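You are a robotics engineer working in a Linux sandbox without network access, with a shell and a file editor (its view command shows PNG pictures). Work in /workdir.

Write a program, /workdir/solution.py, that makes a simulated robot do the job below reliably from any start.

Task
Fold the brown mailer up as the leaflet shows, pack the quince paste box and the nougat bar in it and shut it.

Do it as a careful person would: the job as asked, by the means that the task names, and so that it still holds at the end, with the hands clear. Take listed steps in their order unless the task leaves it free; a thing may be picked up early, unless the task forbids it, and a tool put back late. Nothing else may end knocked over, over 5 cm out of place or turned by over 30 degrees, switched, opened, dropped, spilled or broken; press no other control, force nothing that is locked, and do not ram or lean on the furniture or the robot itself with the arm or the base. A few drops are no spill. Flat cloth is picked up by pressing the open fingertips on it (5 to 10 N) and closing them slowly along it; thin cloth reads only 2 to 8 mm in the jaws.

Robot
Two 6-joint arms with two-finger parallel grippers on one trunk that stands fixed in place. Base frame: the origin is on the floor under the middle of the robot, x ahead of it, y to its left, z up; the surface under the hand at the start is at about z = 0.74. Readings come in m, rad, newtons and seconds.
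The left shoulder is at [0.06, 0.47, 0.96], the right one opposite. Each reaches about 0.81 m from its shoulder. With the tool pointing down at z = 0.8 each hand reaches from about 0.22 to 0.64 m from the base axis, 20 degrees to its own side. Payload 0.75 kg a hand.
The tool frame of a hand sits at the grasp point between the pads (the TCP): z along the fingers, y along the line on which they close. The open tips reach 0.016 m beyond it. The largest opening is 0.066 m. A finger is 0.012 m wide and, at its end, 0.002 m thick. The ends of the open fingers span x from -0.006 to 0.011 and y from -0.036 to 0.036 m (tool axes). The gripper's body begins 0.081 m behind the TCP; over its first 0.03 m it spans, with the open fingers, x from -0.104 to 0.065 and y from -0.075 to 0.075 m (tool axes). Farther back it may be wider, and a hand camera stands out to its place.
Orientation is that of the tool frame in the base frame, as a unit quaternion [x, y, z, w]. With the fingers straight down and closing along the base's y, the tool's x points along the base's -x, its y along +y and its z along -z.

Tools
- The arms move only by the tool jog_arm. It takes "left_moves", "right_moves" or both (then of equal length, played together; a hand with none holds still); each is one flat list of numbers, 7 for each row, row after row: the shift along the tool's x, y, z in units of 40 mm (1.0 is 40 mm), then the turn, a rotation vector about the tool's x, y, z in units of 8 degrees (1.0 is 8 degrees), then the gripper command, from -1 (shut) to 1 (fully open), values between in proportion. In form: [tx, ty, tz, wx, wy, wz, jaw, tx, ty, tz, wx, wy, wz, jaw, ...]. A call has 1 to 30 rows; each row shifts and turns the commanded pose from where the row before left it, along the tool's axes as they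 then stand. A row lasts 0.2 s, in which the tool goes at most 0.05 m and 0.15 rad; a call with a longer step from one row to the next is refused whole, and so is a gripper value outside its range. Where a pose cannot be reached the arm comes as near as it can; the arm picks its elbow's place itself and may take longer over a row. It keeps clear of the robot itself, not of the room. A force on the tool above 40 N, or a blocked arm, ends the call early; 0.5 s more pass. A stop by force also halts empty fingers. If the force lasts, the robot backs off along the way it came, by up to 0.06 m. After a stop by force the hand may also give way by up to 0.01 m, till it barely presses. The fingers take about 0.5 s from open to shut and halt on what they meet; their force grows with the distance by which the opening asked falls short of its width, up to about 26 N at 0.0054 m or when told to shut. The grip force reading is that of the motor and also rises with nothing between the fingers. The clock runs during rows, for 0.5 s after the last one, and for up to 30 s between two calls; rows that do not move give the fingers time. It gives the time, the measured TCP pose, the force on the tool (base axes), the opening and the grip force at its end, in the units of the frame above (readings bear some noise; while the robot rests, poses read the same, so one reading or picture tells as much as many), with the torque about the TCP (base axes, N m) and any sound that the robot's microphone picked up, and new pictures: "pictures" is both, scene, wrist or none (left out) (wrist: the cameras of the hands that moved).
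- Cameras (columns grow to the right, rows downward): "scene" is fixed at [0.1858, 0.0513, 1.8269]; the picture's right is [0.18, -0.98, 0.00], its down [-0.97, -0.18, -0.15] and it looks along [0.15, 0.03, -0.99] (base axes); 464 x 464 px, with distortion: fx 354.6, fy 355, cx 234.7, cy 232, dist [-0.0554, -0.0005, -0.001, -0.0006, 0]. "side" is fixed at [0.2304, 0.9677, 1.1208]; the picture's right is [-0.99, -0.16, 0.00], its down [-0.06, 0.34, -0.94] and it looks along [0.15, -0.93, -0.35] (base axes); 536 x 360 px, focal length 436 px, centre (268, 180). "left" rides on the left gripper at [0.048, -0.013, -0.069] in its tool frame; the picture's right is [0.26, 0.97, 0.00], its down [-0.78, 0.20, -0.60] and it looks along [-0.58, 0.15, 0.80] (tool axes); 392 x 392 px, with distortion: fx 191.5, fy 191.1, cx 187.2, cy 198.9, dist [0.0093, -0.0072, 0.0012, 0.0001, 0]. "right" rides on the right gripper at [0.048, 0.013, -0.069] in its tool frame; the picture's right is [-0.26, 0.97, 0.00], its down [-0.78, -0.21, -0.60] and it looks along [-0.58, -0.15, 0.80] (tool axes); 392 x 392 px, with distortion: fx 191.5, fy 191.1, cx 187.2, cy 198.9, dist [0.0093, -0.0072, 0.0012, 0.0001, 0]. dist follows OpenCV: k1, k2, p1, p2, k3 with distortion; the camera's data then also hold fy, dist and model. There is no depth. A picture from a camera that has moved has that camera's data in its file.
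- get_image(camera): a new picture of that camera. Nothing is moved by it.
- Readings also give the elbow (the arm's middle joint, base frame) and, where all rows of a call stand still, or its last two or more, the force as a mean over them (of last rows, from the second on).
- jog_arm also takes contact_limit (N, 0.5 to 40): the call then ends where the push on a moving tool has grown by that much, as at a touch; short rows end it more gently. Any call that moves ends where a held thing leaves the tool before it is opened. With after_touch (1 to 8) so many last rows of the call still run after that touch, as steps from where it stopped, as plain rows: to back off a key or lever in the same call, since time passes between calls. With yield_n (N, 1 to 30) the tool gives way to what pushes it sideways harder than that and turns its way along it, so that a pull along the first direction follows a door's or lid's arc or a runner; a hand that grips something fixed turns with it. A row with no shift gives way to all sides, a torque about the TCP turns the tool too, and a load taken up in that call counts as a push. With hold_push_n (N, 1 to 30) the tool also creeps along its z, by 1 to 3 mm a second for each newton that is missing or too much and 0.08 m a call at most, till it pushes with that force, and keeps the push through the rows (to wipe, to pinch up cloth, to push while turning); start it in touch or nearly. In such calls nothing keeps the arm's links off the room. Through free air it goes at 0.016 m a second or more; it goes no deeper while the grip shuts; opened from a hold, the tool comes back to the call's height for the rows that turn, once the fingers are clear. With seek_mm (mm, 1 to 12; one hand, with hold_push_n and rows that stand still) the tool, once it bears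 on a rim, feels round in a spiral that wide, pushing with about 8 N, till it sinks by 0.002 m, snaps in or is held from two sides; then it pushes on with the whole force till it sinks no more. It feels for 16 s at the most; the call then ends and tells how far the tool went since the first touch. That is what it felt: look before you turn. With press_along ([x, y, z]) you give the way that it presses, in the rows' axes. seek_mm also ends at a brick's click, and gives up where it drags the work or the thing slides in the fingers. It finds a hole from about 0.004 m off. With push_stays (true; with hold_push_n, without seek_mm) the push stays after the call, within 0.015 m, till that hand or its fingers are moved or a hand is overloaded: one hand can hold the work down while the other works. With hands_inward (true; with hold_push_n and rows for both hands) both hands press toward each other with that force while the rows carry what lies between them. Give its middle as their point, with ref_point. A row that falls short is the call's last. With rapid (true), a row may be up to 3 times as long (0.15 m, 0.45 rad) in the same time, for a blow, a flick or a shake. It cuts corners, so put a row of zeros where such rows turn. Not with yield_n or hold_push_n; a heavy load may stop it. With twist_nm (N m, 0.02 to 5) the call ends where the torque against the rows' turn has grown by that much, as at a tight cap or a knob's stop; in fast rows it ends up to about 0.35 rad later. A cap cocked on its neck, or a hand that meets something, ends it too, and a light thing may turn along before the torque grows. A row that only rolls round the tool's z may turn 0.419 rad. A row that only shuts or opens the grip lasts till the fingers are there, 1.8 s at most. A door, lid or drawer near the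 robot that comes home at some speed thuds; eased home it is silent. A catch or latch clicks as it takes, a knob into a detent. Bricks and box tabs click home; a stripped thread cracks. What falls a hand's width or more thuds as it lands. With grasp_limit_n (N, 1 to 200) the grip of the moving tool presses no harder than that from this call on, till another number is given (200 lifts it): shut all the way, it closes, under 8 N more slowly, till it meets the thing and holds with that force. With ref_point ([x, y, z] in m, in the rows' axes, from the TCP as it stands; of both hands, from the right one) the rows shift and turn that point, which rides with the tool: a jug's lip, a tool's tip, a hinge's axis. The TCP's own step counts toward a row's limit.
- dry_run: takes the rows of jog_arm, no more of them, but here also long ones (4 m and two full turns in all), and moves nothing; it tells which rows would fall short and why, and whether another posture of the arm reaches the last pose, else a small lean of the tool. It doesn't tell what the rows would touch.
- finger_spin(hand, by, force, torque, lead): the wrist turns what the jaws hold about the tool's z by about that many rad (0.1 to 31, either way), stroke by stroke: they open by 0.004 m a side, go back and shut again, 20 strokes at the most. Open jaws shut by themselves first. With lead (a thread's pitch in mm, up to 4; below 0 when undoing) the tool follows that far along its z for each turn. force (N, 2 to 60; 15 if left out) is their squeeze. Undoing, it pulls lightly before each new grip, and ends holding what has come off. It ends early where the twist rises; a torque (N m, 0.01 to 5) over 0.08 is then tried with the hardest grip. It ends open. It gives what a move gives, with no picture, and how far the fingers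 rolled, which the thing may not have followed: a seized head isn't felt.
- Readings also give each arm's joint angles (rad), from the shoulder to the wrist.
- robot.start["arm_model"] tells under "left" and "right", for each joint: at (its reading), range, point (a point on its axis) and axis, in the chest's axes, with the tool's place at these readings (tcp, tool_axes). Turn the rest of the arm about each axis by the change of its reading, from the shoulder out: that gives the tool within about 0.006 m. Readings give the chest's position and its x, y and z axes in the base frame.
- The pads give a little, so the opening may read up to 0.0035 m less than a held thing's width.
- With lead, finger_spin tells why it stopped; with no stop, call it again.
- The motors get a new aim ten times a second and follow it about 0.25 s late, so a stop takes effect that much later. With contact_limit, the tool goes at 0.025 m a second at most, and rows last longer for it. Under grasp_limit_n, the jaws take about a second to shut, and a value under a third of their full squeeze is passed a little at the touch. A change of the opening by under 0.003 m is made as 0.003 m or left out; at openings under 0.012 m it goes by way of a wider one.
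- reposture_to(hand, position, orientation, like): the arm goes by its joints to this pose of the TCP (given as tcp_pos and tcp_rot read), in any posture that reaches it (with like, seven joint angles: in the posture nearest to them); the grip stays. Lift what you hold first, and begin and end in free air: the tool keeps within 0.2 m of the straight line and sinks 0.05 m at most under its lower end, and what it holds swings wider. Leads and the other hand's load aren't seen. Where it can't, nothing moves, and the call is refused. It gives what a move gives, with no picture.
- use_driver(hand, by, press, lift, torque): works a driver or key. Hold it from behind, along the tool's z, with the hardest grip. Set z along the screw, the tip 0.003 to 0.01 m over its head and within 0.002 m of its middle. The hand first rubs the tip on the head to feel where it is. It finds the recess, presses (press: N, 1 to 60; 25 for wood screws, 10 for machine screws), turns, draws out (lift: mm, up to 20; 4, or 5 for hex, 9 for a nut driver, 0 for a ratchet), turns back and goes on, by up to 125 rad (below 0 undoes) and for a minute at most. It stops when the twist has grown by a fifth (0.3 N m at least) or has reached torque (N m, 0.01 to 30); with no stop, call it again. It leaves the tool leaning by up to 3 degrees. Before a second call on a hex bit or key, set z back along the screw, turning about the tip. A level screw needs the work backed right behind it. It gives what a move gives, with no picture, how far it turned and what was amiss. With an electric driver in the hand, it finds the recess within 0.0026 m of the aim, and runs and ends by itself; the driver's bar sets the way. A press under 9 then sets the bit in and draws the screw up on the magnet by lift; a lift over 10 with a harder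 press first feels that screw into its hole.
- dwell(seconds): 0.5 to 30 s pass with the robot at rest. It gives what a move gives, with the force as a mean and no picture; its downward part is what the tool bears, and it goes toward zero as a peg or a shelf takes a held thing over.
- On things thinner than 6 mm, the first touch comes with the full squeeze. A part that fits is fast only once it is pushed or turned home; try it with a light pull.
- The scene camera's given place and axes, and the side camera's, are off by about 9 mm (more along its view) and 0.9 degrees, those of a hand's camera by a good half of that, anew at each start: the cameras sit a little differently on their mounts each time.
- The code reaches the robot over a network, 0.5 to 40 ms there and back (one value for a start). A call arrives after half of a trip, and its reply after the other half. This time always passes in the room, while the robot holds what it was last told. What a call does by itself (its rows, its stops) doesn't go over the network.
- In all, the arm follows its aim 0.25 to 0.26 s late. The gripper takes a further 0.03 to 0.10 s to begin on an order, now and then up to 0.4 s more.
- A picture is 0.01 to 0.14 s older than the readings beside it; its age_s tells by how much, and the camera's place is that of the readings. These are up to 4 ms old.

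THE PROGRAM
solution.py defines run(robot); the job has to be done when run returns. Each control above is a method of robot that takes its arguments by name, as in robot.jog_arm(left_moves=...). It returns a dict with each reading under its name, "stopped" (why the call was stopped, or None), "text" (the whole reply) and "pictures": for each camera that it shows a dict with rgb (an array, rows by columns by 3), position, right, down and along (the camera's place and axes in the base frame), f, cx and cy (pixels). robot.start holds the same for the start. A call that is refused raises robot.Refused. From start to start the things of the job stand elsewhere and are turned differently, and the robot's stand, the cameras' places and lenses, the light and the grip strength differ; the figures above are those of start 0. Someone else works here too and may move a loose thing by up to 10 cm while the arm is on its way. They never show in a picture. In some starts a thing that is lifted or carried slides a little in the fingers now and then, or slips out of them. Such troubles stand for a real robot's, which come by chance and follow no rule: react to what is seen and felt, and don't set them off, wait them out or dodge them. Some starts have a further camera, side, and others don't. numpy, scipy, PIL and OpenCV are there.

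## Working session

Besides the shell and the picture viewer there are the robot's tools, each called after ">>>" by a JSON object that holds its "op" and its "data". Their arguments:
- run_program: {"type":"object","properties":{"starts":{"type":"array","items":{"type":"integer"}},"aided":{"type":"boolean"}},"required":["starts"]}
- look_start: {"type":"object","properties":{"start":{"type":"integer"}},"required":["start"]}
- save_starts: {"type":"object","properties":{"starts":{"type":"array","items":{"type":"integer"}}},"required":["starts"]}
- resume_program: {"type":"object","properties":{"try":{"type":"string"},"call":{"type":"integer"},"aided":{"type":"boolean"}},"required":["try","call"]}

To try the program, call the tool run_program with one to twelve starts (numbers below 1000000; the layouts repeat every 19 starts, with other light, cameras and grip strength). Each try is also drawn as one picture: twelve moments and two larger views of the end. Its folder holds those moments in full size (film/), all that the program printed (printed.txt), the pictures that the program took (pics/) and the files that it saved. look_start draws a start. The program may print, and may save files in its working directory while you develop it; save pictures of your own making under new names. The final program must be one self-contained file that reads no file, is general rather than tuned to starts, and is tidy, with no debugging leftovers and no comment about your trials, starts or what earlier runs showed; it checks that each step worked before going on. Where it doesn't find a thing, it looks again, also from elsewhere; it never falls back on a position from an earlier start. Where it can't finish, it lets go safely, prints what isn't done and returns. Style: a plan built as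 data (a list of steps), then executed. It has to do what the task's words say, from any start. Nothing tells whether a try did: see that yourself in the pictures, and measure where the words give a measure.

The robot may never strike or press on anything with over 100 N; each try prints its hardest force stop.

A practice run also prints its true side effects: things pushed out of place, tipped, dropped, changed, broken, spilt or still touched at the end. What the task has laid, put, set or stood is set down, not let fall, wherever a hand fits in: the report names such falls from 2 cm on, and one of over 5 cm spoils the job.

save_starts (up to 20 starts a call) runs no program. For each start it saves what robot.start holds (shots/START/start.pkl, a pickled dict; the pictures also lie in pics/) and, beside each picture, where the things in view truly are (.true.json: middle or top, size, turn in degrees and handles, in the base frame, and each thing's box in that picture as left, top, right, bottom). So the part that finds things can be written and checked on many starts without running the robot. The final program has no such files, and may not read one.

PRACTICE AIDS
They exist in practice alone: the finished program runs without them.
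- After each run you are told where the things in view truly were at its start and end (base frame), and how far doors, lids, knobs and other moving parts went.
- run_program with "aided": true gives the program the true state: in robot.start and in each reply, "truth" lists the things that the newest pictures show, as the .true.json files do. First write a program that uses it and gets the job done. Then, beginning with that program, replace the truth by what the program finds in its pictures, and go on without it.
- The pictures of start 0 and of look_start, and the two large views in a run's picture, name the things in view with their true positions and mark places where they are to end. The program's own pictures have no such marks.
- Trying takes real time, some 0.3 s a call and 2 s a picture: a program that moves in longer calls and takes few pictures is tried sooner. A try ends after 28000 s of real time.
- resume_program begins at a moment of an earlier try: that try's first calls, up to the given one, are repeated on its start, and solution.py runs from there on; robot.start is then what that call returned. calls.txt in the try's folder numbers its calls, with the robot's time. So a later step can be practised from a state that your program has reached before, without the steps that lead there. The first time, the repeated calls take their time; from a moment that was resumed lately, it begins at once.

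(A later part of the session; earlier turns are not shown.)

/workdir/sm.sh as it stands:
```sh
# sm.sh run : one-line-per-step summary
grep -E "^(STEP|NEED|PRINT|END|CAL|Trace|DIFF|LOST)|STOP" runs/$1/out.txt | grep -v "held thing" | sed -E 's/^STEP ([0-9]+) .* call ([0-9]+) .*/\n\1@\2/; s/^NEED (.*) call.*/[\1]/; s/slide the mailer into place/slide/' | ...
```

>>> {"op": "run_program", "data": {"starts": [16,23,24,25,26,27,28,29], "aided": true}}

```text
start 16: the program ran to its end; ended at 1502 s after 564 calls; force stops 0; side effects: none; picture: runs/064_start16/film.png
truly, at the start (base frame, m): brown mailer middle [0.348, 0.02, 0.741], turned -90.0 degrees; quince paste box middle [0.358, -0.381, 0.749], turned 108.0 degrees; brown mailer inside top [0.352, 0.02, 0.743], turned -90.0 degrees; nougat bar middle [0.392, 0.396, 0.749], turned -118.0 degrees; brown mailer right wall top middle [0.348, -0.14, 0.741], turned to 0.0 degrees (shut 90.0, open 0.0); brown mailer right inner wall middle [0.348, -0.174, 0.741], turned to 0.0 degrees (shut 90.0, open 0.0); brown mailer right outer wall middle [0.348, -0.105, 0.741], turned to -0.0 degrees (shut 90.0, open 0.0); brown mailer right front ear middle [0.261, -0.095, 0.741], turned to -0.0 degrees (shut 90.0, open 0.0); brown mailer left wall top middle [0.348, 0.18, 0.741], turned to 0.0 degrees (shut 90.0, open 0.0); brown mailer left outer wall middle [0.348, 0.145, 0.741], turned to -0.0 degrees (shut 90.0, open 0.0); brown mailer left inner wall middle [0.348, 0.214, 0.741], turned to 0.0 degrees (shut 90.0, open 0.0); brown mailer left front ear middle [0.261, 0.135, 0.741], turned to -0.0 degrees (shut 90.0, open 0.0); brown mailer right back ear middle [0.435, -0.095, 0.741],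 turned to 0.0 degrees (shut 90.0, open 0.0); brown mailer left back ear middle [0.435, 0.135, 0.741], turned to 0.0 degrees (shut 90.0, open 0.0); brown mailer front wall middle [0.26, 0.02, 0.741], turned to 0.0 degrees (shut 90.0, open 0.0); brown mailer back wall middle [0.436, 0.02, 0.741], turned to -0.0 degrees (shut 90.0, open 0.0)
truly, at the end (base frame, m): brown mailer middle [0.367, 0.03, 0.741], turned -89.0 degrees; quince paste box middle [0.391, 0.028, 0.752], turned -89.0 degrees; brown mailer inside top [0.371, 0.03, 0.743], turned -89.0 degrees; nougat bar middle [0.339, 0.032, 0.752], turned 91.0 degrees; brown mailer right wall top middle [0.368, -0.06, 0.804], turned to 93.6 degrees (shut 90.0, open 0.0); brown mailer left wall top middle [0.366, 0.12, 0.804], turned to 91.6 degrees (shut 90.0, open 0.0); brown mailer right back ear middle [0.399, -0.06, 0.771], turned to 89.5 degrees (shut 90.0, open 0.0); brown mailer left back ear middle [0.397, 0.12, 0.771], turned to 89.5 degrees (shut 90.0, open 0.0); brown mailer right outer wall middle [0.368, -0.064, 0.773], turned to 89.6 degrees (shut 90.0, open 0.0); brown mailer left outer wall middle [0.366, 0.123, 0.773], turned to 89.6 degrees (shut 90.0, open 0.0); brown mailer right lid wing middle [0.369, -0.053, 0.779], turned to 89.0 degrees (shut 90.0, open 0.0); brown mailer left lid wing middle [0.367, 0.108, 0.779], turned to 98.6 degrees (shut 90.0, open 0.0); brown mailer right inner wall middle [0.368, -0.057, 0.773], turned to 85.7 degrees (shut 90.0, open 0.0); brown mailer left inner wall middle [0.366, 0.116, 0.773], turned to 87.8 degrees (shut 90.0, open 0.0); brown mailer right front ear middle [0.336, -0.061, 0.772], turned to 89.5 degrees (shut 90.0, open 0.0); brown mailer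 left front ear middle [0.334, 0.12, 0.772], turned to 89.5 degrees (shut 90.0, open 0.0)
truly, parts that move: brown mailer right wall top turns from 90 (shut) to 0 (open) degrees: 0 at the start, -0.3 to 99.3 on the way, 93.6 at the end; brown mailer right inner wall turns from 90 (shut) to 0 (open) degrees: 0 at the start, -0.1 to 109.8 on the way, 85.7 at the end; brown mailer right outer wall turns from 90 (shut) to 0 (open) degrees: -0 at the start, -0.1 to 90.4 on the way, 89.6 at the end; brown mailer right front ear turns from 90 (shut) to 0 (open) degrees: -0 at the start, -45.4 to 144.2 on the way, 89.5 at the end; brown mailer left wall top turns from 90 (shut) to 0 (open) degrees: 0 at the start, 0 to 99.1 on the way, 91.6 at the end; brown mailer left outer wall turns from 90 (shut) to 0 (open) degrees: -0 at the start, -0.1 to 90.6 on the way, 89.6 at the end; brown mailer left inner wall turns from 90 (shut) to 0 (open) degrees: 0 at the start, 0 to 109.5 on the way, 87.8 at the end; brown mailer left front ear turns from 90 (shut) to 0 (open) degrees: -0 at the start, -45.4 to 143.3 on the way, 89.5 at the end
The mailer is folded, packed and shut.

start 23: the program ran to its end; ended at 1434 s after 496 calls; force stops 0; side effects: none; picture: runs/064_start23/film.png
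truly, at the start (base frame, m): brown mailer middle [0.348, 0.12, 0.741], turned -90.0 degrees; quince paste box middle [0.422, -0.29, 0.749], turned -168.0 degrees; brown mailer inside top [0.352, 0.12, 0.743], turned -90.0 degrees; nougat bar middle [0.378, 0.492, 0.749], turned -165.0 degrees; brown mailer left inner wall middle [0.348, 0.314, 0.741], turned to 0.0 degrees (shut 90.0, open 0.0); brown mailer left wall top middle [0.348, 0.28, 0.741], turned to 0.0 degrees (shut 90.0, open 0.0); brown mailer left outer wall middle [0.348, 0.245, 0.741], turned to -0.0 degrees (shut 90.0, open 0.0); brown mailer left back ear middle [0.435, 0.235, 0.741], turned to 0.0 degrees (shut 90.0, open 0.0); brown mailer left front ear middle [0.261, 0.235, 0.741], turned to -0.0 degrees (shut 90.0, open 0.0); brown mailer right front ear middle [0.261, 0.005, 0.741], turned to -0.0 degrees (shut 90.0, open 0.0); brown mailer right wall top middle [0.348, -0.04, 0.741], turned to 0.0 degrees (shut 90.0, open 0.0); brown mailer right outer wall middle [0.348, -0.005, 0.741], turned to -0.0 degrees (shut 90.0, open 0.0); brown mailer right inner wall middle [0.348, -0.074, 0.741], turned to 0.0 degrees (shut 90.0, open 0.0); brown mailer left lid wing middle [0.523, 0.225, 0.741], turned to 0.0 degrees (shut 90.0, open 0.0); brown mailer right back ear middle [0.435, 0.005, 0.741], turned to 0.0 degrees (shut 90.0, open 0.0); brown mailer front wall middle [0.26, 0.12, 0.741], turned to 0.0 degrees (shut 90.0, open 0.0)
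truly, at the end (base frame, m): brown mailer middle [0.378, -0.18, 0.741], turned -63.0 degrees; quince paste box middle [0.423, -0.336, 0.749], turned -168.0 degrees; brown mailer inside top [0.382, -0.178, 0.743], turned -63.0 degrees; nougat bar middle [0.378, 0.492, 0.749], turned -165.0 degrees; brown mailer left lid wing middle [0.41, -0.061, 0.858], turned to 65.5 degrees (shut 90.0, open 0.0); brown mailer right lid wing middle [0.486, -0.213, 0.859], turned to 98.9 degrees (shut 90.0, open 0.0); brown mailer right wall top middle [0.419, -0.26, 0.805], turned to 90.4 degrees (shut 90.0, open 0.0); brown mailer left wall top middle [0.337, -0.1, 0.804], turned to 90.6 degrees (shut 90.0, open 0.0); brown mailer right back ear middle [0.447, -0.246, 0.772], turned to 89.5 degrees (shut 90.0, open 0.0); brown mailer right outer wall middle [0.421, -0.263, 0.773], turned to 89.6 degrees (shut 90.0, open 0.0); brown mailer left back ear middle [0.365, -0.086, 0.772], turned to 89.5 degrees (shut 90.0, open 0.0); brown mailer left outer wall middle [0.336, -0.097, 0.773], turned to 89.6 degrees (shut 90.0, open 0.0); brown mailer right inner wall middle [0.418, -0.257, 0.773], turned to 88.9 degrees (shut 90.0, open 0.0); brown mailer left inner wall middle [0.339, -0.103, 0.773], turned to 88.7 degrees (shut 90.0, open 0.0); brown mailer right front ear middle [0.391, -0.275, 0.772], turned to 89.5 degrees (shut 90.0, open 0.0); brown mailer left front ear middle [0.309, -0.114, 0.772], turned to 89.5 degrees (shut 90.0, open 0.0)
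truly, parts that move: brown mailer left inner wall turns from 90 (shut) to 0 (open) degrees: 0 at the start, 0 to 109.1 on the way, 88.7 at the end; brown mailer left wall top turns from 90 (shut) to 0 (open) degrees: 0 at the start, -0.4 to 99.5 on the way, 90.6 at the end; brown mailer left outer wall turns from 90 (shut) to 0 (open) degrees: -0 at the start, -0.1 to 90.4 on the way, 89.6 at the end; brown mailer left back ear turns from 90 (shut) to 0 (open) degrees: 0 at the start, -78.8 to 145.7 on the way, 89.5 at the end; brown mailer left front ear turns from 90 (shut) to 0 (open) degrees: -0 at the start, -40 to 142.3 on the way, 89.5 at the end; brown mailer right front ear turns from 90 (shut) to 0 (open) degrees: -0 at the start, -40 to 144.2 on the way, 89.5 at the end; brown mailer right wall top turns from 90 (shut) to 0 (open) degrees: 0 at the start, -0.3 to 99.5 on the way, 90.4 at the end; brown mailer right outer wall turns from 90 (shut) to 0 (open) degrees: -0 at the start, -0.1 to 90.4 on the way, 89.6 at the end
fold the wings in: the right hand cannot reach its place
Stopped: 4 attempts to fold the wings in have failed. Not done: fold the wings in; pack the quince paste box; pack the nougat bar; fold the tuck flap; shut the lid

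start 24: the program ran to its end; ended at 1608 s after 607 calls; force stops 1, the hardest at 40 N; side effects: none; picture: runs/064_start24/film.png
truly, at the start (base frame, m): brown mailer middle [0.341, -0.081, 0.741], turned -93.0 degrees; quince paste box middle [0.377, -0.447, 0.749], turned -84.0 degrees; brown mailer inside top [0.345, -0.082, 0.743], turned -93.0 degrees; nougat bar middle [0.393, 0.33, 0.749], turned -85.0 degrees; brown mailer right inner wall middle [0.331, -0.275, 0.741], turned to 0.0 degrees (shut 90.0, open 0.0); brown mailer right wall top middle [0.333, -0.241, 0.741], turned to 0.0 degrees (shut 90.0, open 0.0); brown mailer right outer wall middle [0.335, -0.206, 0.741], turned to -0.0 degrees (shut 90.0, open 0.0); brown mailer right back ear middle [0.422, -0.2, 0.741], turned to 0.0 degrees (shut 90.0, open 0.0); brown mailer left wall top middle [0.348, 0.078, 0.741], turned to 0.0 degrees (shut 90.0, open 0.0); brown mailer left inner wall middle [0.35, 0.113, 0.741], turned to 0.0 degrees (shut 90.0, open 0.0); brown mailer left outer wall middle [0.347, 0.044, 0.741], turned to -0.0 degrees (shut 90.0, open 0.0); brown mailer left front ear middle [0.26, 0.038, 0.741], turned to -0.0 degrees (shut 90.0, open 0.0); brown mailer right lid wing middle [0.51, -0.195, 0.741], turned to 0.0 degrees (shut 90.0, open 0.0); brown mailer right front ear middle [0.248, -0.192, 0.741], turned to -0.0 degrees (shut 90.0, open 0.0); brown mailer left back ear middle [0.433, 0.029, 0.741], turned to 0.0 degrees (shut 90.0, open 0.0); brown mailer back wall middle [0.429, -0.086, 0.741], turned to -0.0 degrees (shut 90.0, open 0.0)
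truly, at the end (base frame, m): brown mailer middle [0.369, 0.023, 0.741], turned -95.0 degrees; quince paste box middle [0.395, 0.016, 0.752], turned -95.0 degrees; brown mailer inside top [0.373, 0.023, 0.743], turned -95.0 degrees; nougat bar middle [0.343, 0.026, 0.752], turned -95.0 degrees; brown mailer right wall top middle [0.362, -0.066, 0.804], turned to 93.6 degrees (shut 90.0, open 0.0); brown mailer left wall top middle [0.377, 0.113, 0.805], turned to 89.6 degrees (shut 90.0, open 0.0); brown mailer right back ear middle [0.393, -0.069, 0.771], turned to 89.5 degrees (shut 90.0, open 0.0); brown mailer left back ear middle [0.408, 0.111, 0.771], turned to 89.5 degrees (shut 90.0, open 0.0); brown mailer right outer wall middle [0.362, -0.07, 0.773], turned to 89.6 degrees (shut 90.0, open 0.0); brown mailer left outer wall middle [0.377, 0.117, 0.773], turned to 89.6 degrees (shut 90.0, open 0.0); brown mailer left lid wing middle [0.378, 0.105, 0.779], turned to 89.0 degrees (shut 90.0, open 0.0); brown mailer right lid wing middle [0.364, -0.055, 0.779], turned to 98.0 degrees (shut 90.0, open 0.0); brown mailer left inner wall middle [0.377, 0.11, 0.774], turned to 89.8 degrees (shut 90.0, open 0.0); brown mailer right inner wall middle [0.362, -0.063, 0.773], turned to 85.8 degrees (shut 90.0, open 0.0); brown mailer left front ear middle [0.345, 0.116, 0.772], turned to 89.5 degrees (shut 90.0, open 0.0); brown mailer right front ear middle [0.33, -0.064, 0.772], turned to 89.5 degrees (shut 90.0, open 0.0)
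truly, parts that move: brown mailer right inner wall turns from 90 (shut) to 0 (open) degrees: 0 at the start, -0.2 to 109.5 on the way, 85.8 at the end; brown mailer right wall top turns from 90 (shut) to 0 (open) degrees: 0 at the start, -0.3 to 98.4 on the way, 93.6 at the end; brown mailer right outer wall turns from 90 (shut) to 0 (open) degrees: -0 at the start, -0.1 to 90.4 on the way, 89.6 at the end; brown mailer right back ear turns from 90 (shut) to 0 (open) degrees: 0 at the start, -78.8 to 143.3 on the way, 89.5 at the end; brown mailer left wall top turns from 90 (shut) to 0 (open) degrees: 0 at the start, -0.3 to 99.3 on the way, 89.6 at the end; brown mailer left inner wall turns from 90 (shut) to 0 (open) degrees: 0 at the start, -0.1 to 110.7 on the way, 89.8 at the end; brown mailer left outer wall turns from 90 (shut) to 0 (open) degrees: -0 at the start, -0.1 to 90.5 on the way, 89.6 at the end; brown mailer left front ear turns from 90 (shut) to 0 (open) degrees: -0 at the start, -42.3 to 144.7 on the way, 89.5 at the end
raise a side wall: stopped in row 3 (left hand): the force on the tool passed its limit at 40 N (the readings are from after the stop); the commanded pose is now the measured one
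The mailer is folded, packed and shut.

start 25: the program ran to its end; ended at 1501 s after 561 calls; force stops 0; side effects: none; picture: runs/064_start25/film.png
truly, at the start (base frame, m): brown mailer middle [0.348, -0.03, 0.741], turned -90.0 degrees; quince paste box middle [0.405, -0.404, 0.749], turned -90.0 degrees; brown mailer inside top [0.352, -0.03, 0.743], turned -90.0 degrees; nougat bar middle [0.367, 0.348, 0.749], turned -102.0 degrees; brown mailer left inner wall middle [0.348, 0.164, 0.741], turned to 0.0 degrees (shut 90.0, open 0.0); brown mailer left wall top middle [0.348, 0.13, 0.741], turned to 0.0 degrees (shut 90.0, open 0.0); brown mailer left outer wall middle [0.348, 0.095, 0.741], turned to -0.0 degrees (shut 90.0, open 0.0); brown mailer left back ear middle [0.435, 0.085, 0.741], turned to 0.0 degrees (shut 90.0, open 0.0); brown mailer left front ear middle [0.261, 0.085, 0.741], turned to -0.0 degrees (shut 90.0, open 0.0); brown mailer left lid wing middle [0.523, 0.075, 0.741], turned to 0.0 degrees (shut 90.0, open 0.0); brown mailer back wall middle [0.436, -0.03, 0.741], turned to -0.0 degrees (shut 90.0, open 0.0); brown mailer right outer wall middle [0.348, -0.155, 0.741], turned to -0.0 degrees (shut 90.0, open 0.0); brown mailer right wall top middle [0.348, -0.19, 0.741], turned to 0.0 degrees (shut 90.0, open 0.0); brown mailer right front ear middle [0.261, -0.145, 0.741], turned to -0.0 degrees (shut 90.0, open 0.0); brown mailer right inner wall middle [0.348, -0.224, 0.741], turned to 0.0 degrees (shut 90.0, open 0.0); brown mailer right back ear middle [0.435, -0.145, 0.741], turned to 0.0 degrees (shut 90.0, open 0.0)
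truly, at the end (base frame, m): brown mailer middle [0.368, 0.025, 0.741], turned -92.0 degrees; quince paste box middle [0.392, 0.019, 0.752], turned -92.0 degrees; brown mailer inside top [0.372, 0.025, 0.743], turned -92.0 degrees; nougat bar middle [0.339, 0.029, 0.752], turned -92.0 degrees; brown mailer right wall top middle [0.364, -0.065, 0.804], turned to 91.5 degrees (shut 90.0, open 0.0); brown mailer left wall top middle [0.371, 0.115, 0.805], turned to 89.9 degrees (shut 90.0, open 0.0); brown mailer right back ear middle [0.395, -0.067, 0.771], turned to 89.5 degrees (shut 90.0, open 0.0); brown mailer left back ear middle [0.402, 0.114, 0.771], turned to 89.5 degrees (shut 90.0, open 0.0); brown mailer right outer wall middle [0.364, -0.069, 0.773], turned to 89.6 degrees (shut 90.0, open 0.0); brown mailer left outer wall middle [0.371, 0.118, 0.773], turned to 89.6 degrees (shut 90.0, open 0.0); brown mailer right lid wing middle [0.366, -0.056, 0.779], turned to 92.7 degrees (shut 90.0, open 0.0); brown mailer left lid wing middle [0.372, 0.104, 0.779], turned to 97.2 degrees (shut 90.0, open 0.0); brown mailer right inner wall middle [0.365, -0.062, 0.773], turned to 87.8 degrees (shut 90.0, open 0.0); brown mailer left inner wall middle [0.371, 0.111, 0.774], turned to 89.4 degrees (shut 90.0, open 0.0); brown mailer right front ear middle [0.333, -0.064, 0.772], turned to 89.5 degrees (shut 90.0, open 0.0); brown mailer left front ear middle [0.339, 0.116, 0.772], turned to 89.5 degrees (shut 90.0, open 0.0)
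truly, parts that move: brown mailer left inner wall turns from 90 (shut) to 0 (open) degrees: 0 at the start, 0 to 109.6 on the way, 89.4 at the end; brown mailer left wall top turns from 90 (shut) to 0 (open) degrees: 0 at the start, -0.5 to 99.3 on the way, 89.9 at the end; brown mailer left outer wall turns from 90 (shut) to 0 (open) degrees: -0 at the start, -0.1 to 90.5 on the way, 89.6 at the end; brown mailer left back ear turns from 90 (shut) to 0 (open) degrees: 0 at the start, -44.3 to 146.8 on the way, 89.5 at the end; brown mailer left front ear turns from 90 (shut) to 0 (open) degrees: -0 at the start, -36.6 to 145.5 on the way, 89.5 at the end; brown mailer left lid wing turns from 90 (shut) to 0 (open) degrees: 0 at the start, -1 to 165.1 on the way, 97.2 at the end; brown mailer back wall turns from 90 (shut) to 0 (open) degrees: -0 at the start, -0.1 to 162.8 on the way, 90.9 at the end; brown mailer right outer wall turns from 90 (shut) to 0 (open) degrees: -0 at the start, -0.1 to 90.4 on the way, 89.6 at the end
The mailer is folded, packed and shut.

start 26: the program ran to its end; ended at 1566 s after 529 calls; force stops 0; side effects: none; picture: runs/064_start26/film.png
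truly, at the start (base frame, m): brown mailer middle [0.348, 0.02, 0.741], turned -90.0 degrees; quince paste box middle [0.379, -0.353, 0.749], turned -91.0 degrees; brown mailer inside top [0.352, 0.02, 0.743], turned -90.0 degrees; nougat bar middle [0.384, 0.422, 0.749], turned 41.0 degrees; brown mailer left inner wall middle [0.348, 0.214, 0.741], turned to 0.0 degrees (shut 90.0, open 0.0); brown mailer left wall top middle [0.348, 0.18, 0.741], turned to 0.0 degrees (shut 90.0, open 0.0); brown mailer left outer wall middle [0.348, 0.145, 0.741], turned to -0.0 degrees (shut 90.0, open 0.0); brown mailer right outer wall middle [0.348, -0.105, 0.741], turned to -0.0 degrees (shut 90.0, open 0.0); brown mailer right wall top middle [0.348, -0.14, 0.741], turned to 0.0 degrees (shut 90.0, open 0.0); brown mailer left back ear middle [0.435, 0.135, 0.741], turned to 0.0 degrees (shut 90.0, open 0.0); brown mailer right inner wall middle [0.348, -0.174, 0.741], turned to 0.0 degrees (shut 90.0, open 0.0); brown mailer right front ear middle [0.261, -0.095, 0.741], turned to -0.0 degrees (shut 90.0, open 0.0); brown mailer right back ear middle [0.435, -0.095, 0.741], turned to 0.0 degrees (shut 90.0, open 0.0); brown mailer left front ear middle [0.261, 0.135, 0.741], turned to -0.0 degrees (shut 90.0, open 0.0); brown mailer front wall middle [0.26, 0.02, 0.741], turned to 0.0 degrees (shut 90.0, open 0.0); brown mailer back wall middle [0.436, 0.02, 0.741], turned to -0.0 degrees (shut 90.0, open 0.0)
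truly, at the end (base frame, m): brown mailer middle [0.365, 0.246, 0.741], turned -111.0 degrees; quince paste box middle [0.379, -0.353, 0.749], turned -91.0 degrees; brown mailer inside top [0.369, 0.245, 0.743], turned -111.0 degrees; nougat bar middle [0.384, 0.422, 0.749], turned 41.0 degrees; brown mailer left lid wing middle [0.467, 0.291, 0.86], turned to 98.2 degrees (shut 90.0, open 0.0); brown mailer left wall top middle [0.397, 0.331, 0.804], turned to 92.2 degrees (shut 90.0, open 0.0); brown mailer left back ear middle [0.426, 0.319, 0.772], turned to 89.5 degrees (shut 90.0, open 0.0); brown mailer left outer wall middle [0.398, 0.334, 0.773], turned to 89.6 degrees (shut 90.0, open 0.0); brown mailer tuck flap middle [0.509, 0.191, 0.901], turned to 0.1 degrees (shut 90.0, open 0.0); brown mailer left inner wall middle [0.395, 0.327, 0.773], turned to 87.2 degrees (shut 90.0, open 0.0); brown mailer lid middle [0.454, 0.212, 0.843], turned to -45.3 degrees (shut 90.0, open 0.0); brown mailer left front ear middle [0.367, 0.342, 0.772], turned to 89.5 degrees (shut 90.0, open 0.0); brown mailer right lid wing middle [0.408, 0.134, 0.859], turned to 71.3 degrees (shut 90.0, open 0.0); brown mailer back wall middle [0.418, 0.226, 0.773], turned to 89.8 degrees (shut 90.0, open 0.0); brown mailer front wall middle [0.312, 0.266, 0.773], turned to 89.6 degrees (shut 90.0, open 0.0); brown mailer right wall top middle [0.333, 0.162, 0.804], turned to 90.6 degrees (shut 90.0, open 0.0)
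truly, parts that move: brown mailer left inner wall turns from 90 (shut) to 0 (open) degrees: 0 at the start, 0 to 109.7 on the way, 87.2 at the end; brown mailer left wall top turns from 90 (shut) to 0 (open) degrees: 0 at the start, -0.1 to 99.2 on the way, 92.2 at the end; brown mailer left outer wall turns from 90 (shut) to 0 (open) degrees: -0 at the start, -0.1 to 90.5 on the way, 89.6 at the end; brown mailer right outer wall turns from 90 (shut) to 0 (open) degrees: -0 at the start, -0.1 to 90.4 on the way, 89.6 at the end; brown mailer right wall top turns from 90 (shut) to 0 (open) degrees: 0 at the start, -0.4 to 99.3 on the way, 90.6 at the end; brown mailer left back ear turns from 90 (shut) to 0 (open) degrees: 0 at the start, -78.6 to 145.8 on the way, 89.5 at the end; brown mailer right inner wall turns from 90 (shut) to 0 (open) degrees: 0 at the start, -0.1 to 110.3 on the way, 88.8 at the end; brown mailer right front ear turns from 90 (shut) to 0 (open) degrees: -0 at the start, -62.9 to 148.4 on the way, 89.5 at the end
Stopped: 4 attempts to fold the wings in have failed. Not done: fold the wings in; pack the quince paste box; pack the nougat bar; fold the tuck flap; shut the lid

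start 27: the program ran to its end; ended at 1586 s after 594 calls; force stops 0; side effects: none; picture: runs/064_start27/film.png
truly, at the start (base frame, m): brown mailer middle [0.298, -0.03, 0.741], turned -90.0 degrees; quince paste box middle [0.371, -0.422, 0.749], turned -34.0 degrees; brown mailer inside top [0.302, -0.03, 0.743], turned -90.0 degrees; nougat bar middle [0.309, 0.357, 0.749], turned -95.0 degrees; brown mailer left wall top middle [0.298, 0.13, 0.741], turned to 0.0 degrees (shut 90.0, open 0.0); brown mailer left inner wall middle [0.298, 0.164, 0.741], turned to 0.0 degrees (shut 90.0, open 0.0); brown mailer left outer wall middle [0.298, 0.095, 0.741], turned to -0.0 degrees (shut 90.0, open 0.0); brown mailer left back ear middle [0.385, 0.085, 0.741], turned to 0.0 degrees (shut 90.0, open 0.0); brown mailer left front ear middle [0.211, 0.085, 0.741], turned to -0.0 degrees (shut 90.0, open 0.0); brown mailer left lid wing middle [0.473, 0.075, 0.741], turned to 0.0 degrees (shut 90.0, open 0.0); brown mailer back wall middle [0.386, -0.03, 0.741], turned to -0.0 degrees (shut 90.0, open 0.0); brown mailer front wall middle [0.21, -0.03, 0.741], turned to 0.0 degrees (shut 90.0, open 0.0); brown mailer right inner wall middle [0.298, -0.224, 0.741], turned to 0.0 degrees (shut 90.0, open 0.0); brown mailer right wall top middle [0.298, -0.19, 0.741], turned to 0.0 degrees (shut 90.0, open 0.0); brown mailer right back ear middle [0.385, -0.145, 0.741], turned to 0.0 degrees (shut 90.0, open 0.0); brown mailer lid middle [0.472, -0.03, 0.741], turned to -0.0 degrees (shut 90.0, open 0.0)
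truly, at the end (base frame, m): brown mailer middle [0.369, 0.024, 0.741], turned -93.0 degrees; quince paste box middle [0.395, 0.021, 0.752], turned 88.0 degrees; brown mailer inside top [0.373, 0.024, 0.743], turned -93.0 degrees; nougat bar middle [0.342, 0.028, 0.752], turned -92.0 degrees; brown mailer left wall top middle [0.374, 0.114, 0.805], turned to 90.0 degrees (shut 90.0, open 0.0); brown mailer right wall top middle [0.365, -0.066, 0.805], turned to 90.0 degrees (shut 90.0, open 0.0); brown mailer left back ear middle [0.405, 0.112, 0.771], turned to 89.5 degrees (shut 90.0, open 0.0); brown mailer right back ear middle [0.395, -0.068, 0.771], turned to 89.5 degrees (shut 90.0, open 0.0); brown mailer left outer wall middle [0.374, 0.117, 0.773], turned to 89.6 degrees (shut 90.0, open 0.0); brown mailer right outer wall middle [0.364, -0.069, 0.773], turned to 89.6 degrees (shut 90.0, open 0.0); brown mailer right lid wing middle [0.366, -0.057, 0.779], turned to 93.6 degrees (shut 90.0, open 0.0); brown mailer left lid wing middle [0.375, 0.103, 0.779], turned to 97.8 degrees (shut 90.0, open 0.0); brown mailer left inner wall middle [0.374, 0.11, 0.774], turned to 89.4 degrees (shut 90.0, open 0.0); brown mailer right inner wall middle [0.365, -0.062, 0.774], turned to 89.3 degrees (shut 90.0, open 0.0); brown mailer left front ear middle [0.343, 0.116, 0.772], turned to 89.5 degrees (shut 90.0, open 0.0); brown mailer right front ear middle [0.333, -0.064, 0.772], turned to 89.5 degrees (shut 90.0, open 0.0)
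truly, parts that move: brown mailer left wall top turns from 90 (shut) to 0 (open) degrees: 0 at the start, -0.3 to 99.4 on the way, 90 at the end; brown mailer left inner wall turns from 90 (shut) to 0 (open) degrees: 0 at the start, -0.1 to 109.9 on the way, 89.4 at the end; brown mailer left outer wall turns from 90 (shut) to 0 (open) degrees: -0 at the start, -0.1 to 90.4 on the way, 89.6 at the end; brown mailer left back ear turns from 90 (shut) to 0 (open) degrees: 0 at the start, -44.6 to 145.9 on the way, 89.5 at the end; brown mailer left front ear turns from 90 (shut) to 0 (open) degrees: -0 at the start, -46.1 to 145.5 on the way, 89.5 at the end; brown mailer left lid wing turns from 90 (shut) to 0 (open) degrees: 0 at the start, 0 to 164.7 on the way, 97.8 at the end; brown mailer back wall turns from 90 (shut) to 0 (open) degrees: -0 at the start, -0.1 to 163 on the way, 90.9 at the end; brown mailer front wall turns from 90 (shut) to 0 (open) degrees: 0 at the start, 0 to 151.4 on the way, 89.4 at the end
The mailer is folded, packed and shut.

start 28: the program ran to its end; ended at 1593 s after 591 calls; force stops 0; side effects: none; picture: runs/064_start28/film.png
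truly, at the start (base frame, m): brown mailer middle [0.298, 0.02, 0.741], turned -90.0 degrees; quince paste box middle [0.323, -0.35, 0.749], turned 161.0 degrees; brown mailer inside top [0.302, 0.02, 0.743], turned -90.0 degrees; nougat bar middle [0.325, 0.385, 0.749], turned 11.0 degrees; brown mailer right outer wall middle [0.298, -0.105, 0.741], turned to -0.0 degrees (shut 90.0, open 0.0); brown mailer right back ear middle [0.385, -0.095, 0.741], turned to 0.0 degrees (shut 90.0, open 0.0); brown mailer right wall top middle [0.298, -0.14, 0.741], turned to 0.0 degrees (shut 90.0, open 0.0); brown mailer right inner wall middle [0.298, -0.174, 0.741], turned to 0.0 degrees (shut 90.0, open 0.0); brown mailer right front ear middle [0.211, -0.095, 0.741], turned to -0.0 degrees (shut 90.0, open 0.0); brown mailer back wall middle [0.386, 0.02, 0.741], turned to -0.0 degrees (shut 90.0, open 0.0); brown mailer right lid wing middle [0.473, -0.085, 0.741], turned to 0.0 degrees (shut 90.0, open 0.0); brown mailer front wall middle [0.21, 0.02, 0.741], turned to 0.0 degrees (shut 90.0, open 0.0); brown mailer lid middle [0.472, 0.02, 0.741], turned to -0.0 degrees (shut 90.0, open 0.0); brown mailer left outer wall middle [0.298, 0.145, 0.741], turned to -0.0 degrees (shut 90.0, open 0.0); brown mailer left wall top middle [0.298, 0.18, 0.741], turned to 0.0 degrees (shut 90.0, open 0.0); brown mailer left back ear middle [0.385, 0.135, 0.741], turned to 0.0 degrees (shut 90.0, open 0.0)
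truly, at the end (base frame, m): brown mailer middle [0.375, 0.018, 0.741], turned -92.0 degrees; quince paste box middle [0.4, 0.019, 0.752], turned -91.0 degrees; brown mailer inside top [0.379, 0.018, 0.743], turned -92.0 degrees; nougat bar middle [0.347, 0.023, 0.752], turned -92.0 degrees; brown mailer right wall top middle [0.372, -0.072, 0.804], turned to 94.9 degrees (shut 90.0, open 0.0); brown mailer left wall top middle [0.378, 0.108, 0.804], turned to 92.3 degrees (shut 90.0, open 0.0); brown mailer right back ear middle [0.403, -0.073, 0.771], turned to 89.5 degrees (shut 90.0, open 0.0); brown mailer right outer wall middle [0.372, -0.075, 0.773], turned to 89.6 degrees (shut 90.0, open 0.0); brown mailer left back ear middle [0.409, 0.107, 0.771], turned to 89.5 degrees (shut 90.0, open 0.0); brown mailer left outer wall middle [0.378, 0.112, 0.773], turned to 89.6 degrees (shut 90.0, open 0.0); brown mailer right lid wing middle [0.374, -0.061, 0.779], turned to 97.2 degrees (shut 90.0, open 0.0); brown mailer left lid wing middle [0.379, 0.1, 0.779], turned to 89.0 degrees (shut 90.0, open 0.0); brown mailer right inner wall middle [0.373, -0.069, 0.773], turned to 85.2 degrees (shut 90.0, open 0.0); brown mailer left inner wall middle [0.378, 0.104, 0.773], turned to 87.0 degrees (shut 90.0, open 0.0); brown mailer right front ear middle [0.341, -0.071, 0.772], turned to 89.5 degrees (shut 90.0, open 0.0); brown mailer left front ear middle [0.346, 0.109, 0.772], turned to 89.5 degrees (shut 90.0, open 0.0)
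truly, parts that move: brown mailer right outer wall turns from 90 (shut) to 0 (open) degrees: -0 at the start, -0.1 to 90.4 on the way, 89.6 at the end; brown mailer right back ear turns from 90 (shut) to 0 (open) degrees: 0 at the start, -44.3 to 144 on the way, 89.5 at the end; brown mailer right wall top turns from 90 (shut) to 0 (open) degrees: 0 at the start, -0.1 to 98.7 on the way, 94.9 at the end; brown mailer right inner wall turns from 90 (shut) to 0 (open) degrees: 0 at the start, -0.1 to 106.7 on the way, 85.2 at the end; brown mailer right front ear turns from 90 (shut) to 0 (open) degrees: -0 at the start, -51.3 to 143.2 on the way, 89.5 at the end; brown mailer back wall turns from 90 (shut) to 0 (open) degrees: -0 at the start, -0.1 to 162.7 on the way, 90.9 at the end; brown mailer right lid wing turns from 90 (shut) to 0 (open) degrees: 0 at the start, -0.9 to 166.1 on the way, 97.2 at the end; brown mailer front wall turns from 90 (shut) to 0 (open) degrees: 0 at the start, 0 to 152.8 on the way, 89.3 at the end
The mailer is folded, packed and shut.

start 29: the program ran to its end; ended at 1513 s after 569 calls; force stops 0; side effects: none; picture: runs/064_start29/film.png
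truly, at the start (base frame, m): brown mailer middle [0.296, 0.059, 0.741], turned -92.0 degrees; quince paste box middle [0.353, -0.299, 0.749], turned -26.0 degrees; brown mailer inside top [0.3, 0.059, 0.743], turned -92.0 degrees; nougat bar middle [0.336, 0.449, 0.749], turned 114.0 degrees; brown mailer right back ear middle [0.379, -0.059, 0.741], turned to 0.0 degrees (shut 90.0, open 0.0); brown mailer right wall top middle [0.291, -0.101, 0.741], turned to 0.0 degrees (shut 90.0, open 0.0); brown mailer right outer wall middle [0.292, -0.066, 0.741], turned to -0.0 degrees (shut 90.0, open 0.0); brown mailer right inner wall middle [0.29, -0.135, 0.741], turned to 0.0 degrees (shut 90.0, open 0.0); brown mailer right lid wing middle [0.468, -0.052, 0.741], turned to 0.0 degrees (shut 90.0, open 0.0); brown mailer right front ear middle [0.206, -0.053, 0.741], turned to -0.0 degrees (shut 90.0, open 0.0); brown mailer back wall middle [0.384, 0.056, 0.741], turned to -0.0 degrees (shut 90.0, open 0.0); brown mailer lid middle [0.471, 0.053, 0.741], turned to -0.0 degrees (shut 90.0, open 0.0); brown mailer front wall middle [0.209, 0.062, 0.741], turned to 0.0 degrees (shut 90.0, open 0.0); brown mailer left inner wall middle [0.303, 0.253, 0.741], turned to 0.0 degrees (shut 90.0, open 0.0); brown mailer left back ear middle [0.387, 0.171, 0.741], turned to 0.0 degrees (shut 90.0, open 0.0); brown mailer left lid wing middle [0.475, 0.158, 0.741], turned to 0.0 degrees (shut 90.0, open 0.0)
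truly, at the end (base frame, m): brown mailer middle [0.364, 0.027, 0.741], turned -90.0 degrees; quince paste box middle [0.388, 0.025, 0.752], turned 89.0 degrees; brown mailer inside top [0.368, 0.027, 0.743], turned -90.0 degrees; nougat bar middle [0.336, 0.027, 0.752], turned 91.0 degrees; brown mailer right wall top middle [0.364, -0.064, 0.804], turned to 94.9 degrees (shut 90.0, open 0.0); brown mailer left wall top middle [0.364, 0.117, 0.805], turned to 90.1 degrees (shut 90.0, open 0.0); brown mailer right back ear middle [0.395, -0.064, 0.771], turned to 89.5 degrees (shut 90.0, open 0.0); brown mailer left back ear middle [0.395, 0.117, 0.771], turned to 89.5 degrees (shut 90.0, open 0.0); brown mailer right outer wall middle [0.364, -0.067, 0.773], turned to 89.6 degrees (shut 90.0, open 0.0); brown mailer left outer wall middle [0.364, 0.12, 0.773], turned to 89.6 degrees (shut 90.0, open 0.0); brown mailer right lid wing middle [0.365, -0.054, 0.779], turned to 93.3 degrees (shut 90.0, open 0.0); brown mailer left lid wing middle [0.365, 0.107, 0.779], turned to 94.4 degrees (shut 90.0, open 0.0); brown mailer right inner wall middle [0.364, -0.06, 0.773], turned to 85.2 degrees (shut 90.0, open 0.0); brown mailer left inner wall middle [0.364, 0.113, 0.774], turned to 89.3 degrees (shut 90.0, open 0.0); brown mailer right front ear middle [0.332, -0.064, 0.772], turned to 89.5 degrees (shut 90.0, open 0.0); brown mailer left front ear middle [0.332, 0.117, 0.772], turned to 89.5 degrees (shut 90.0, open 0.0)
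truly, parts that move: brown mailer right back ear turns from 90 (shut) to 0 (open) degrees: 0 at the start, -44.3 to 145.2 on the way, 89.5 at the end; brown mailer right wall top turns from 90 (shut) to 0 (open) degrees: 0 at the start, -0.3 to 99.4 on the way, 94.9 at the end; brown mailer right outer wall turns from 90 (shut) to 0 (open) degrees: -0 at the start, -0.1 to 90.4 on the way, 89.6 at the end; brown mailer right inner wall turns from 90 (shut) to 0 (open) degrees: 0 at the start, -0.1 to 108.9 on the way, 85.2 at the end; brown mailer right lid wing turns from 90 (shut) to 0 (open) degrees: 0 at the start, -0.2 to 160.4 on the way, 93.3 at the end; brown mailer right front ear turns from 90 (shut) to 0 (open) degrees: -0 at the start, -52.8 to 143.3 on the way, 89.5 at the end; brown mailer back wall turns from 90 (shut) to 0 (open) degrees: -0 at the start, -0.1 to 162.8 on the way, 91 at the end; brown mailer lid turns from 90 (shut) to 0 (open) degrees: -0 at the start, -85.5 to 91.4 on the way, 91.4 at the end
The mailer is folded, packed and shut.
```

```bash
cd /workdir; for s in 16 23 24 25 26 27 28 29; do echo "== $s"; grep -E "^(STEP|NEED|PRINT|LOST|SEEN|Trace)|STOP" runs/064_start$s/out.txt | grep -v "held thing" | sed -E 's/^STEP ([0-9]+) .*/ \1/; s/^NEED (.*) call.*/[\1]/; s/^SEEN.*/./' | cut -c1-100 | tr -d '\n'; echo; done
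```

```text
== 16
 0.. 1. 2. 3[slide the mailer into place].[raise a wing].. 4[slide the mailer into place].[raise the front wall].. 5[slide the mailer into place].. 6. 7. 8[set the walls upright].[raise a side wall].. 9[raise a side wall].. 10. 11. 12. 13[slide the mailer into place].. 14. 15. 16.PRINT The mailer is folded, packed and shut.
== 23
 0.. 1. 2. 3[slide the mailer into place].[raise a wing].. 4[slide the mailer into place].[raise the front wall].. 5. 6[slide the mailer into place].. 7. 8[set the walls upright].[raise a side wall].. 9[raise a side wall].. 10. 11. 12...PRINT fold the wings in: the right hand cannot reach its place.PRINT Stopped: 4 attempts to fold the wings in have failed. Not done: fold the wings in; pack the qu
== 24
 0.. 1. 2. 3[slide the mailer into place].[raise a wing].. 4[slide the mailer into place].[raise the front wall].. 5[slide the mailer into place].. 6. 7. 8[set the walls upright].[raise a side wall].. 9[raise a side wall]  358 991s jog R[2,-189,2] e[1.8,-32.1,-53.0] F6 w66 STOP stopped in row 3 (left hand): the force onPRINT raise a side wall: stopped in row 3 (left hand): the force on the tool passed its limit at 40 .[slide the mailer into place]... 10. 11. 12. 13[slide the mailer into place].. 14. 15. 16.PRINT The mailer is folded, packed and shut.
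== 25
 0.. 1. 2. 3[slide the mailer into place].[raise a wing].. 4[slide the mailer into place].[raise the front wall].. 5. 6[slide the mailer into place].. 7. 8[set the walls upright].[raise a side wall].. 9[raise a side wall].. 10. 11. 12. 13[slide the mailer into place].. 14. 15. 16.PRINT The mailer is folded, packed and shut.
== 26
 0.. 1. 2. 3[slide the mailer into place].[raise a wing].. 4[slide the mailer into place].[raise the front wall].. 5.[slide the mailer into place].. 6. 7. 8[slide the mailer into place].[set the walls upright].[raise a side wall].. 9[slide the mailer into place].[raise a side wall].. 10. 11. 12....PRINT Stopped: 4 attempts to fold the wings in have failed. Not done: fold the wings in; pack the qu
== 27
 0.. 1. 2. 3[slide the mailer into place].[raise a wing].. 4[slide the mailer into place].[raise the front wall]... 5[slide the mailer into place].. 6. 7. 8[set the walls upright].[raise a side wall].. 9[raise a side wall].. 10. 11. 12. 13[slide the mailer into place].. 14. 15. 16.PRINT The mailer is folded, packed and shut.
== 28
 0.. 1. 2. 3[slide the mailer into place].[raise a wing].. 4[slide the mailer into place].[raise the front wall].. 5. 6[slide the mailer into place].. 7. 8[set the walls upright].[raise a side wall].. 9[raise a side wall].. 10. 11. 12.. 13[slide the mailer into place].. 14. 15. 16.PRINT The mailer is folded, packed and shut.
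== 29
 0.. 1. 2. 3[slide the mailer into place].[raise a wing].. 4[slide the mailer into place].[raise the front wall].. 5. 6[slide the mailer into place].. 7. 8[set the walls upright].[raise a side wall].. 9[raise a side wall].. 10. 11. 12. 13[slide the mailer into place].. 14. 15. 16.PRINT The mailer is folded, packed and shut.
```

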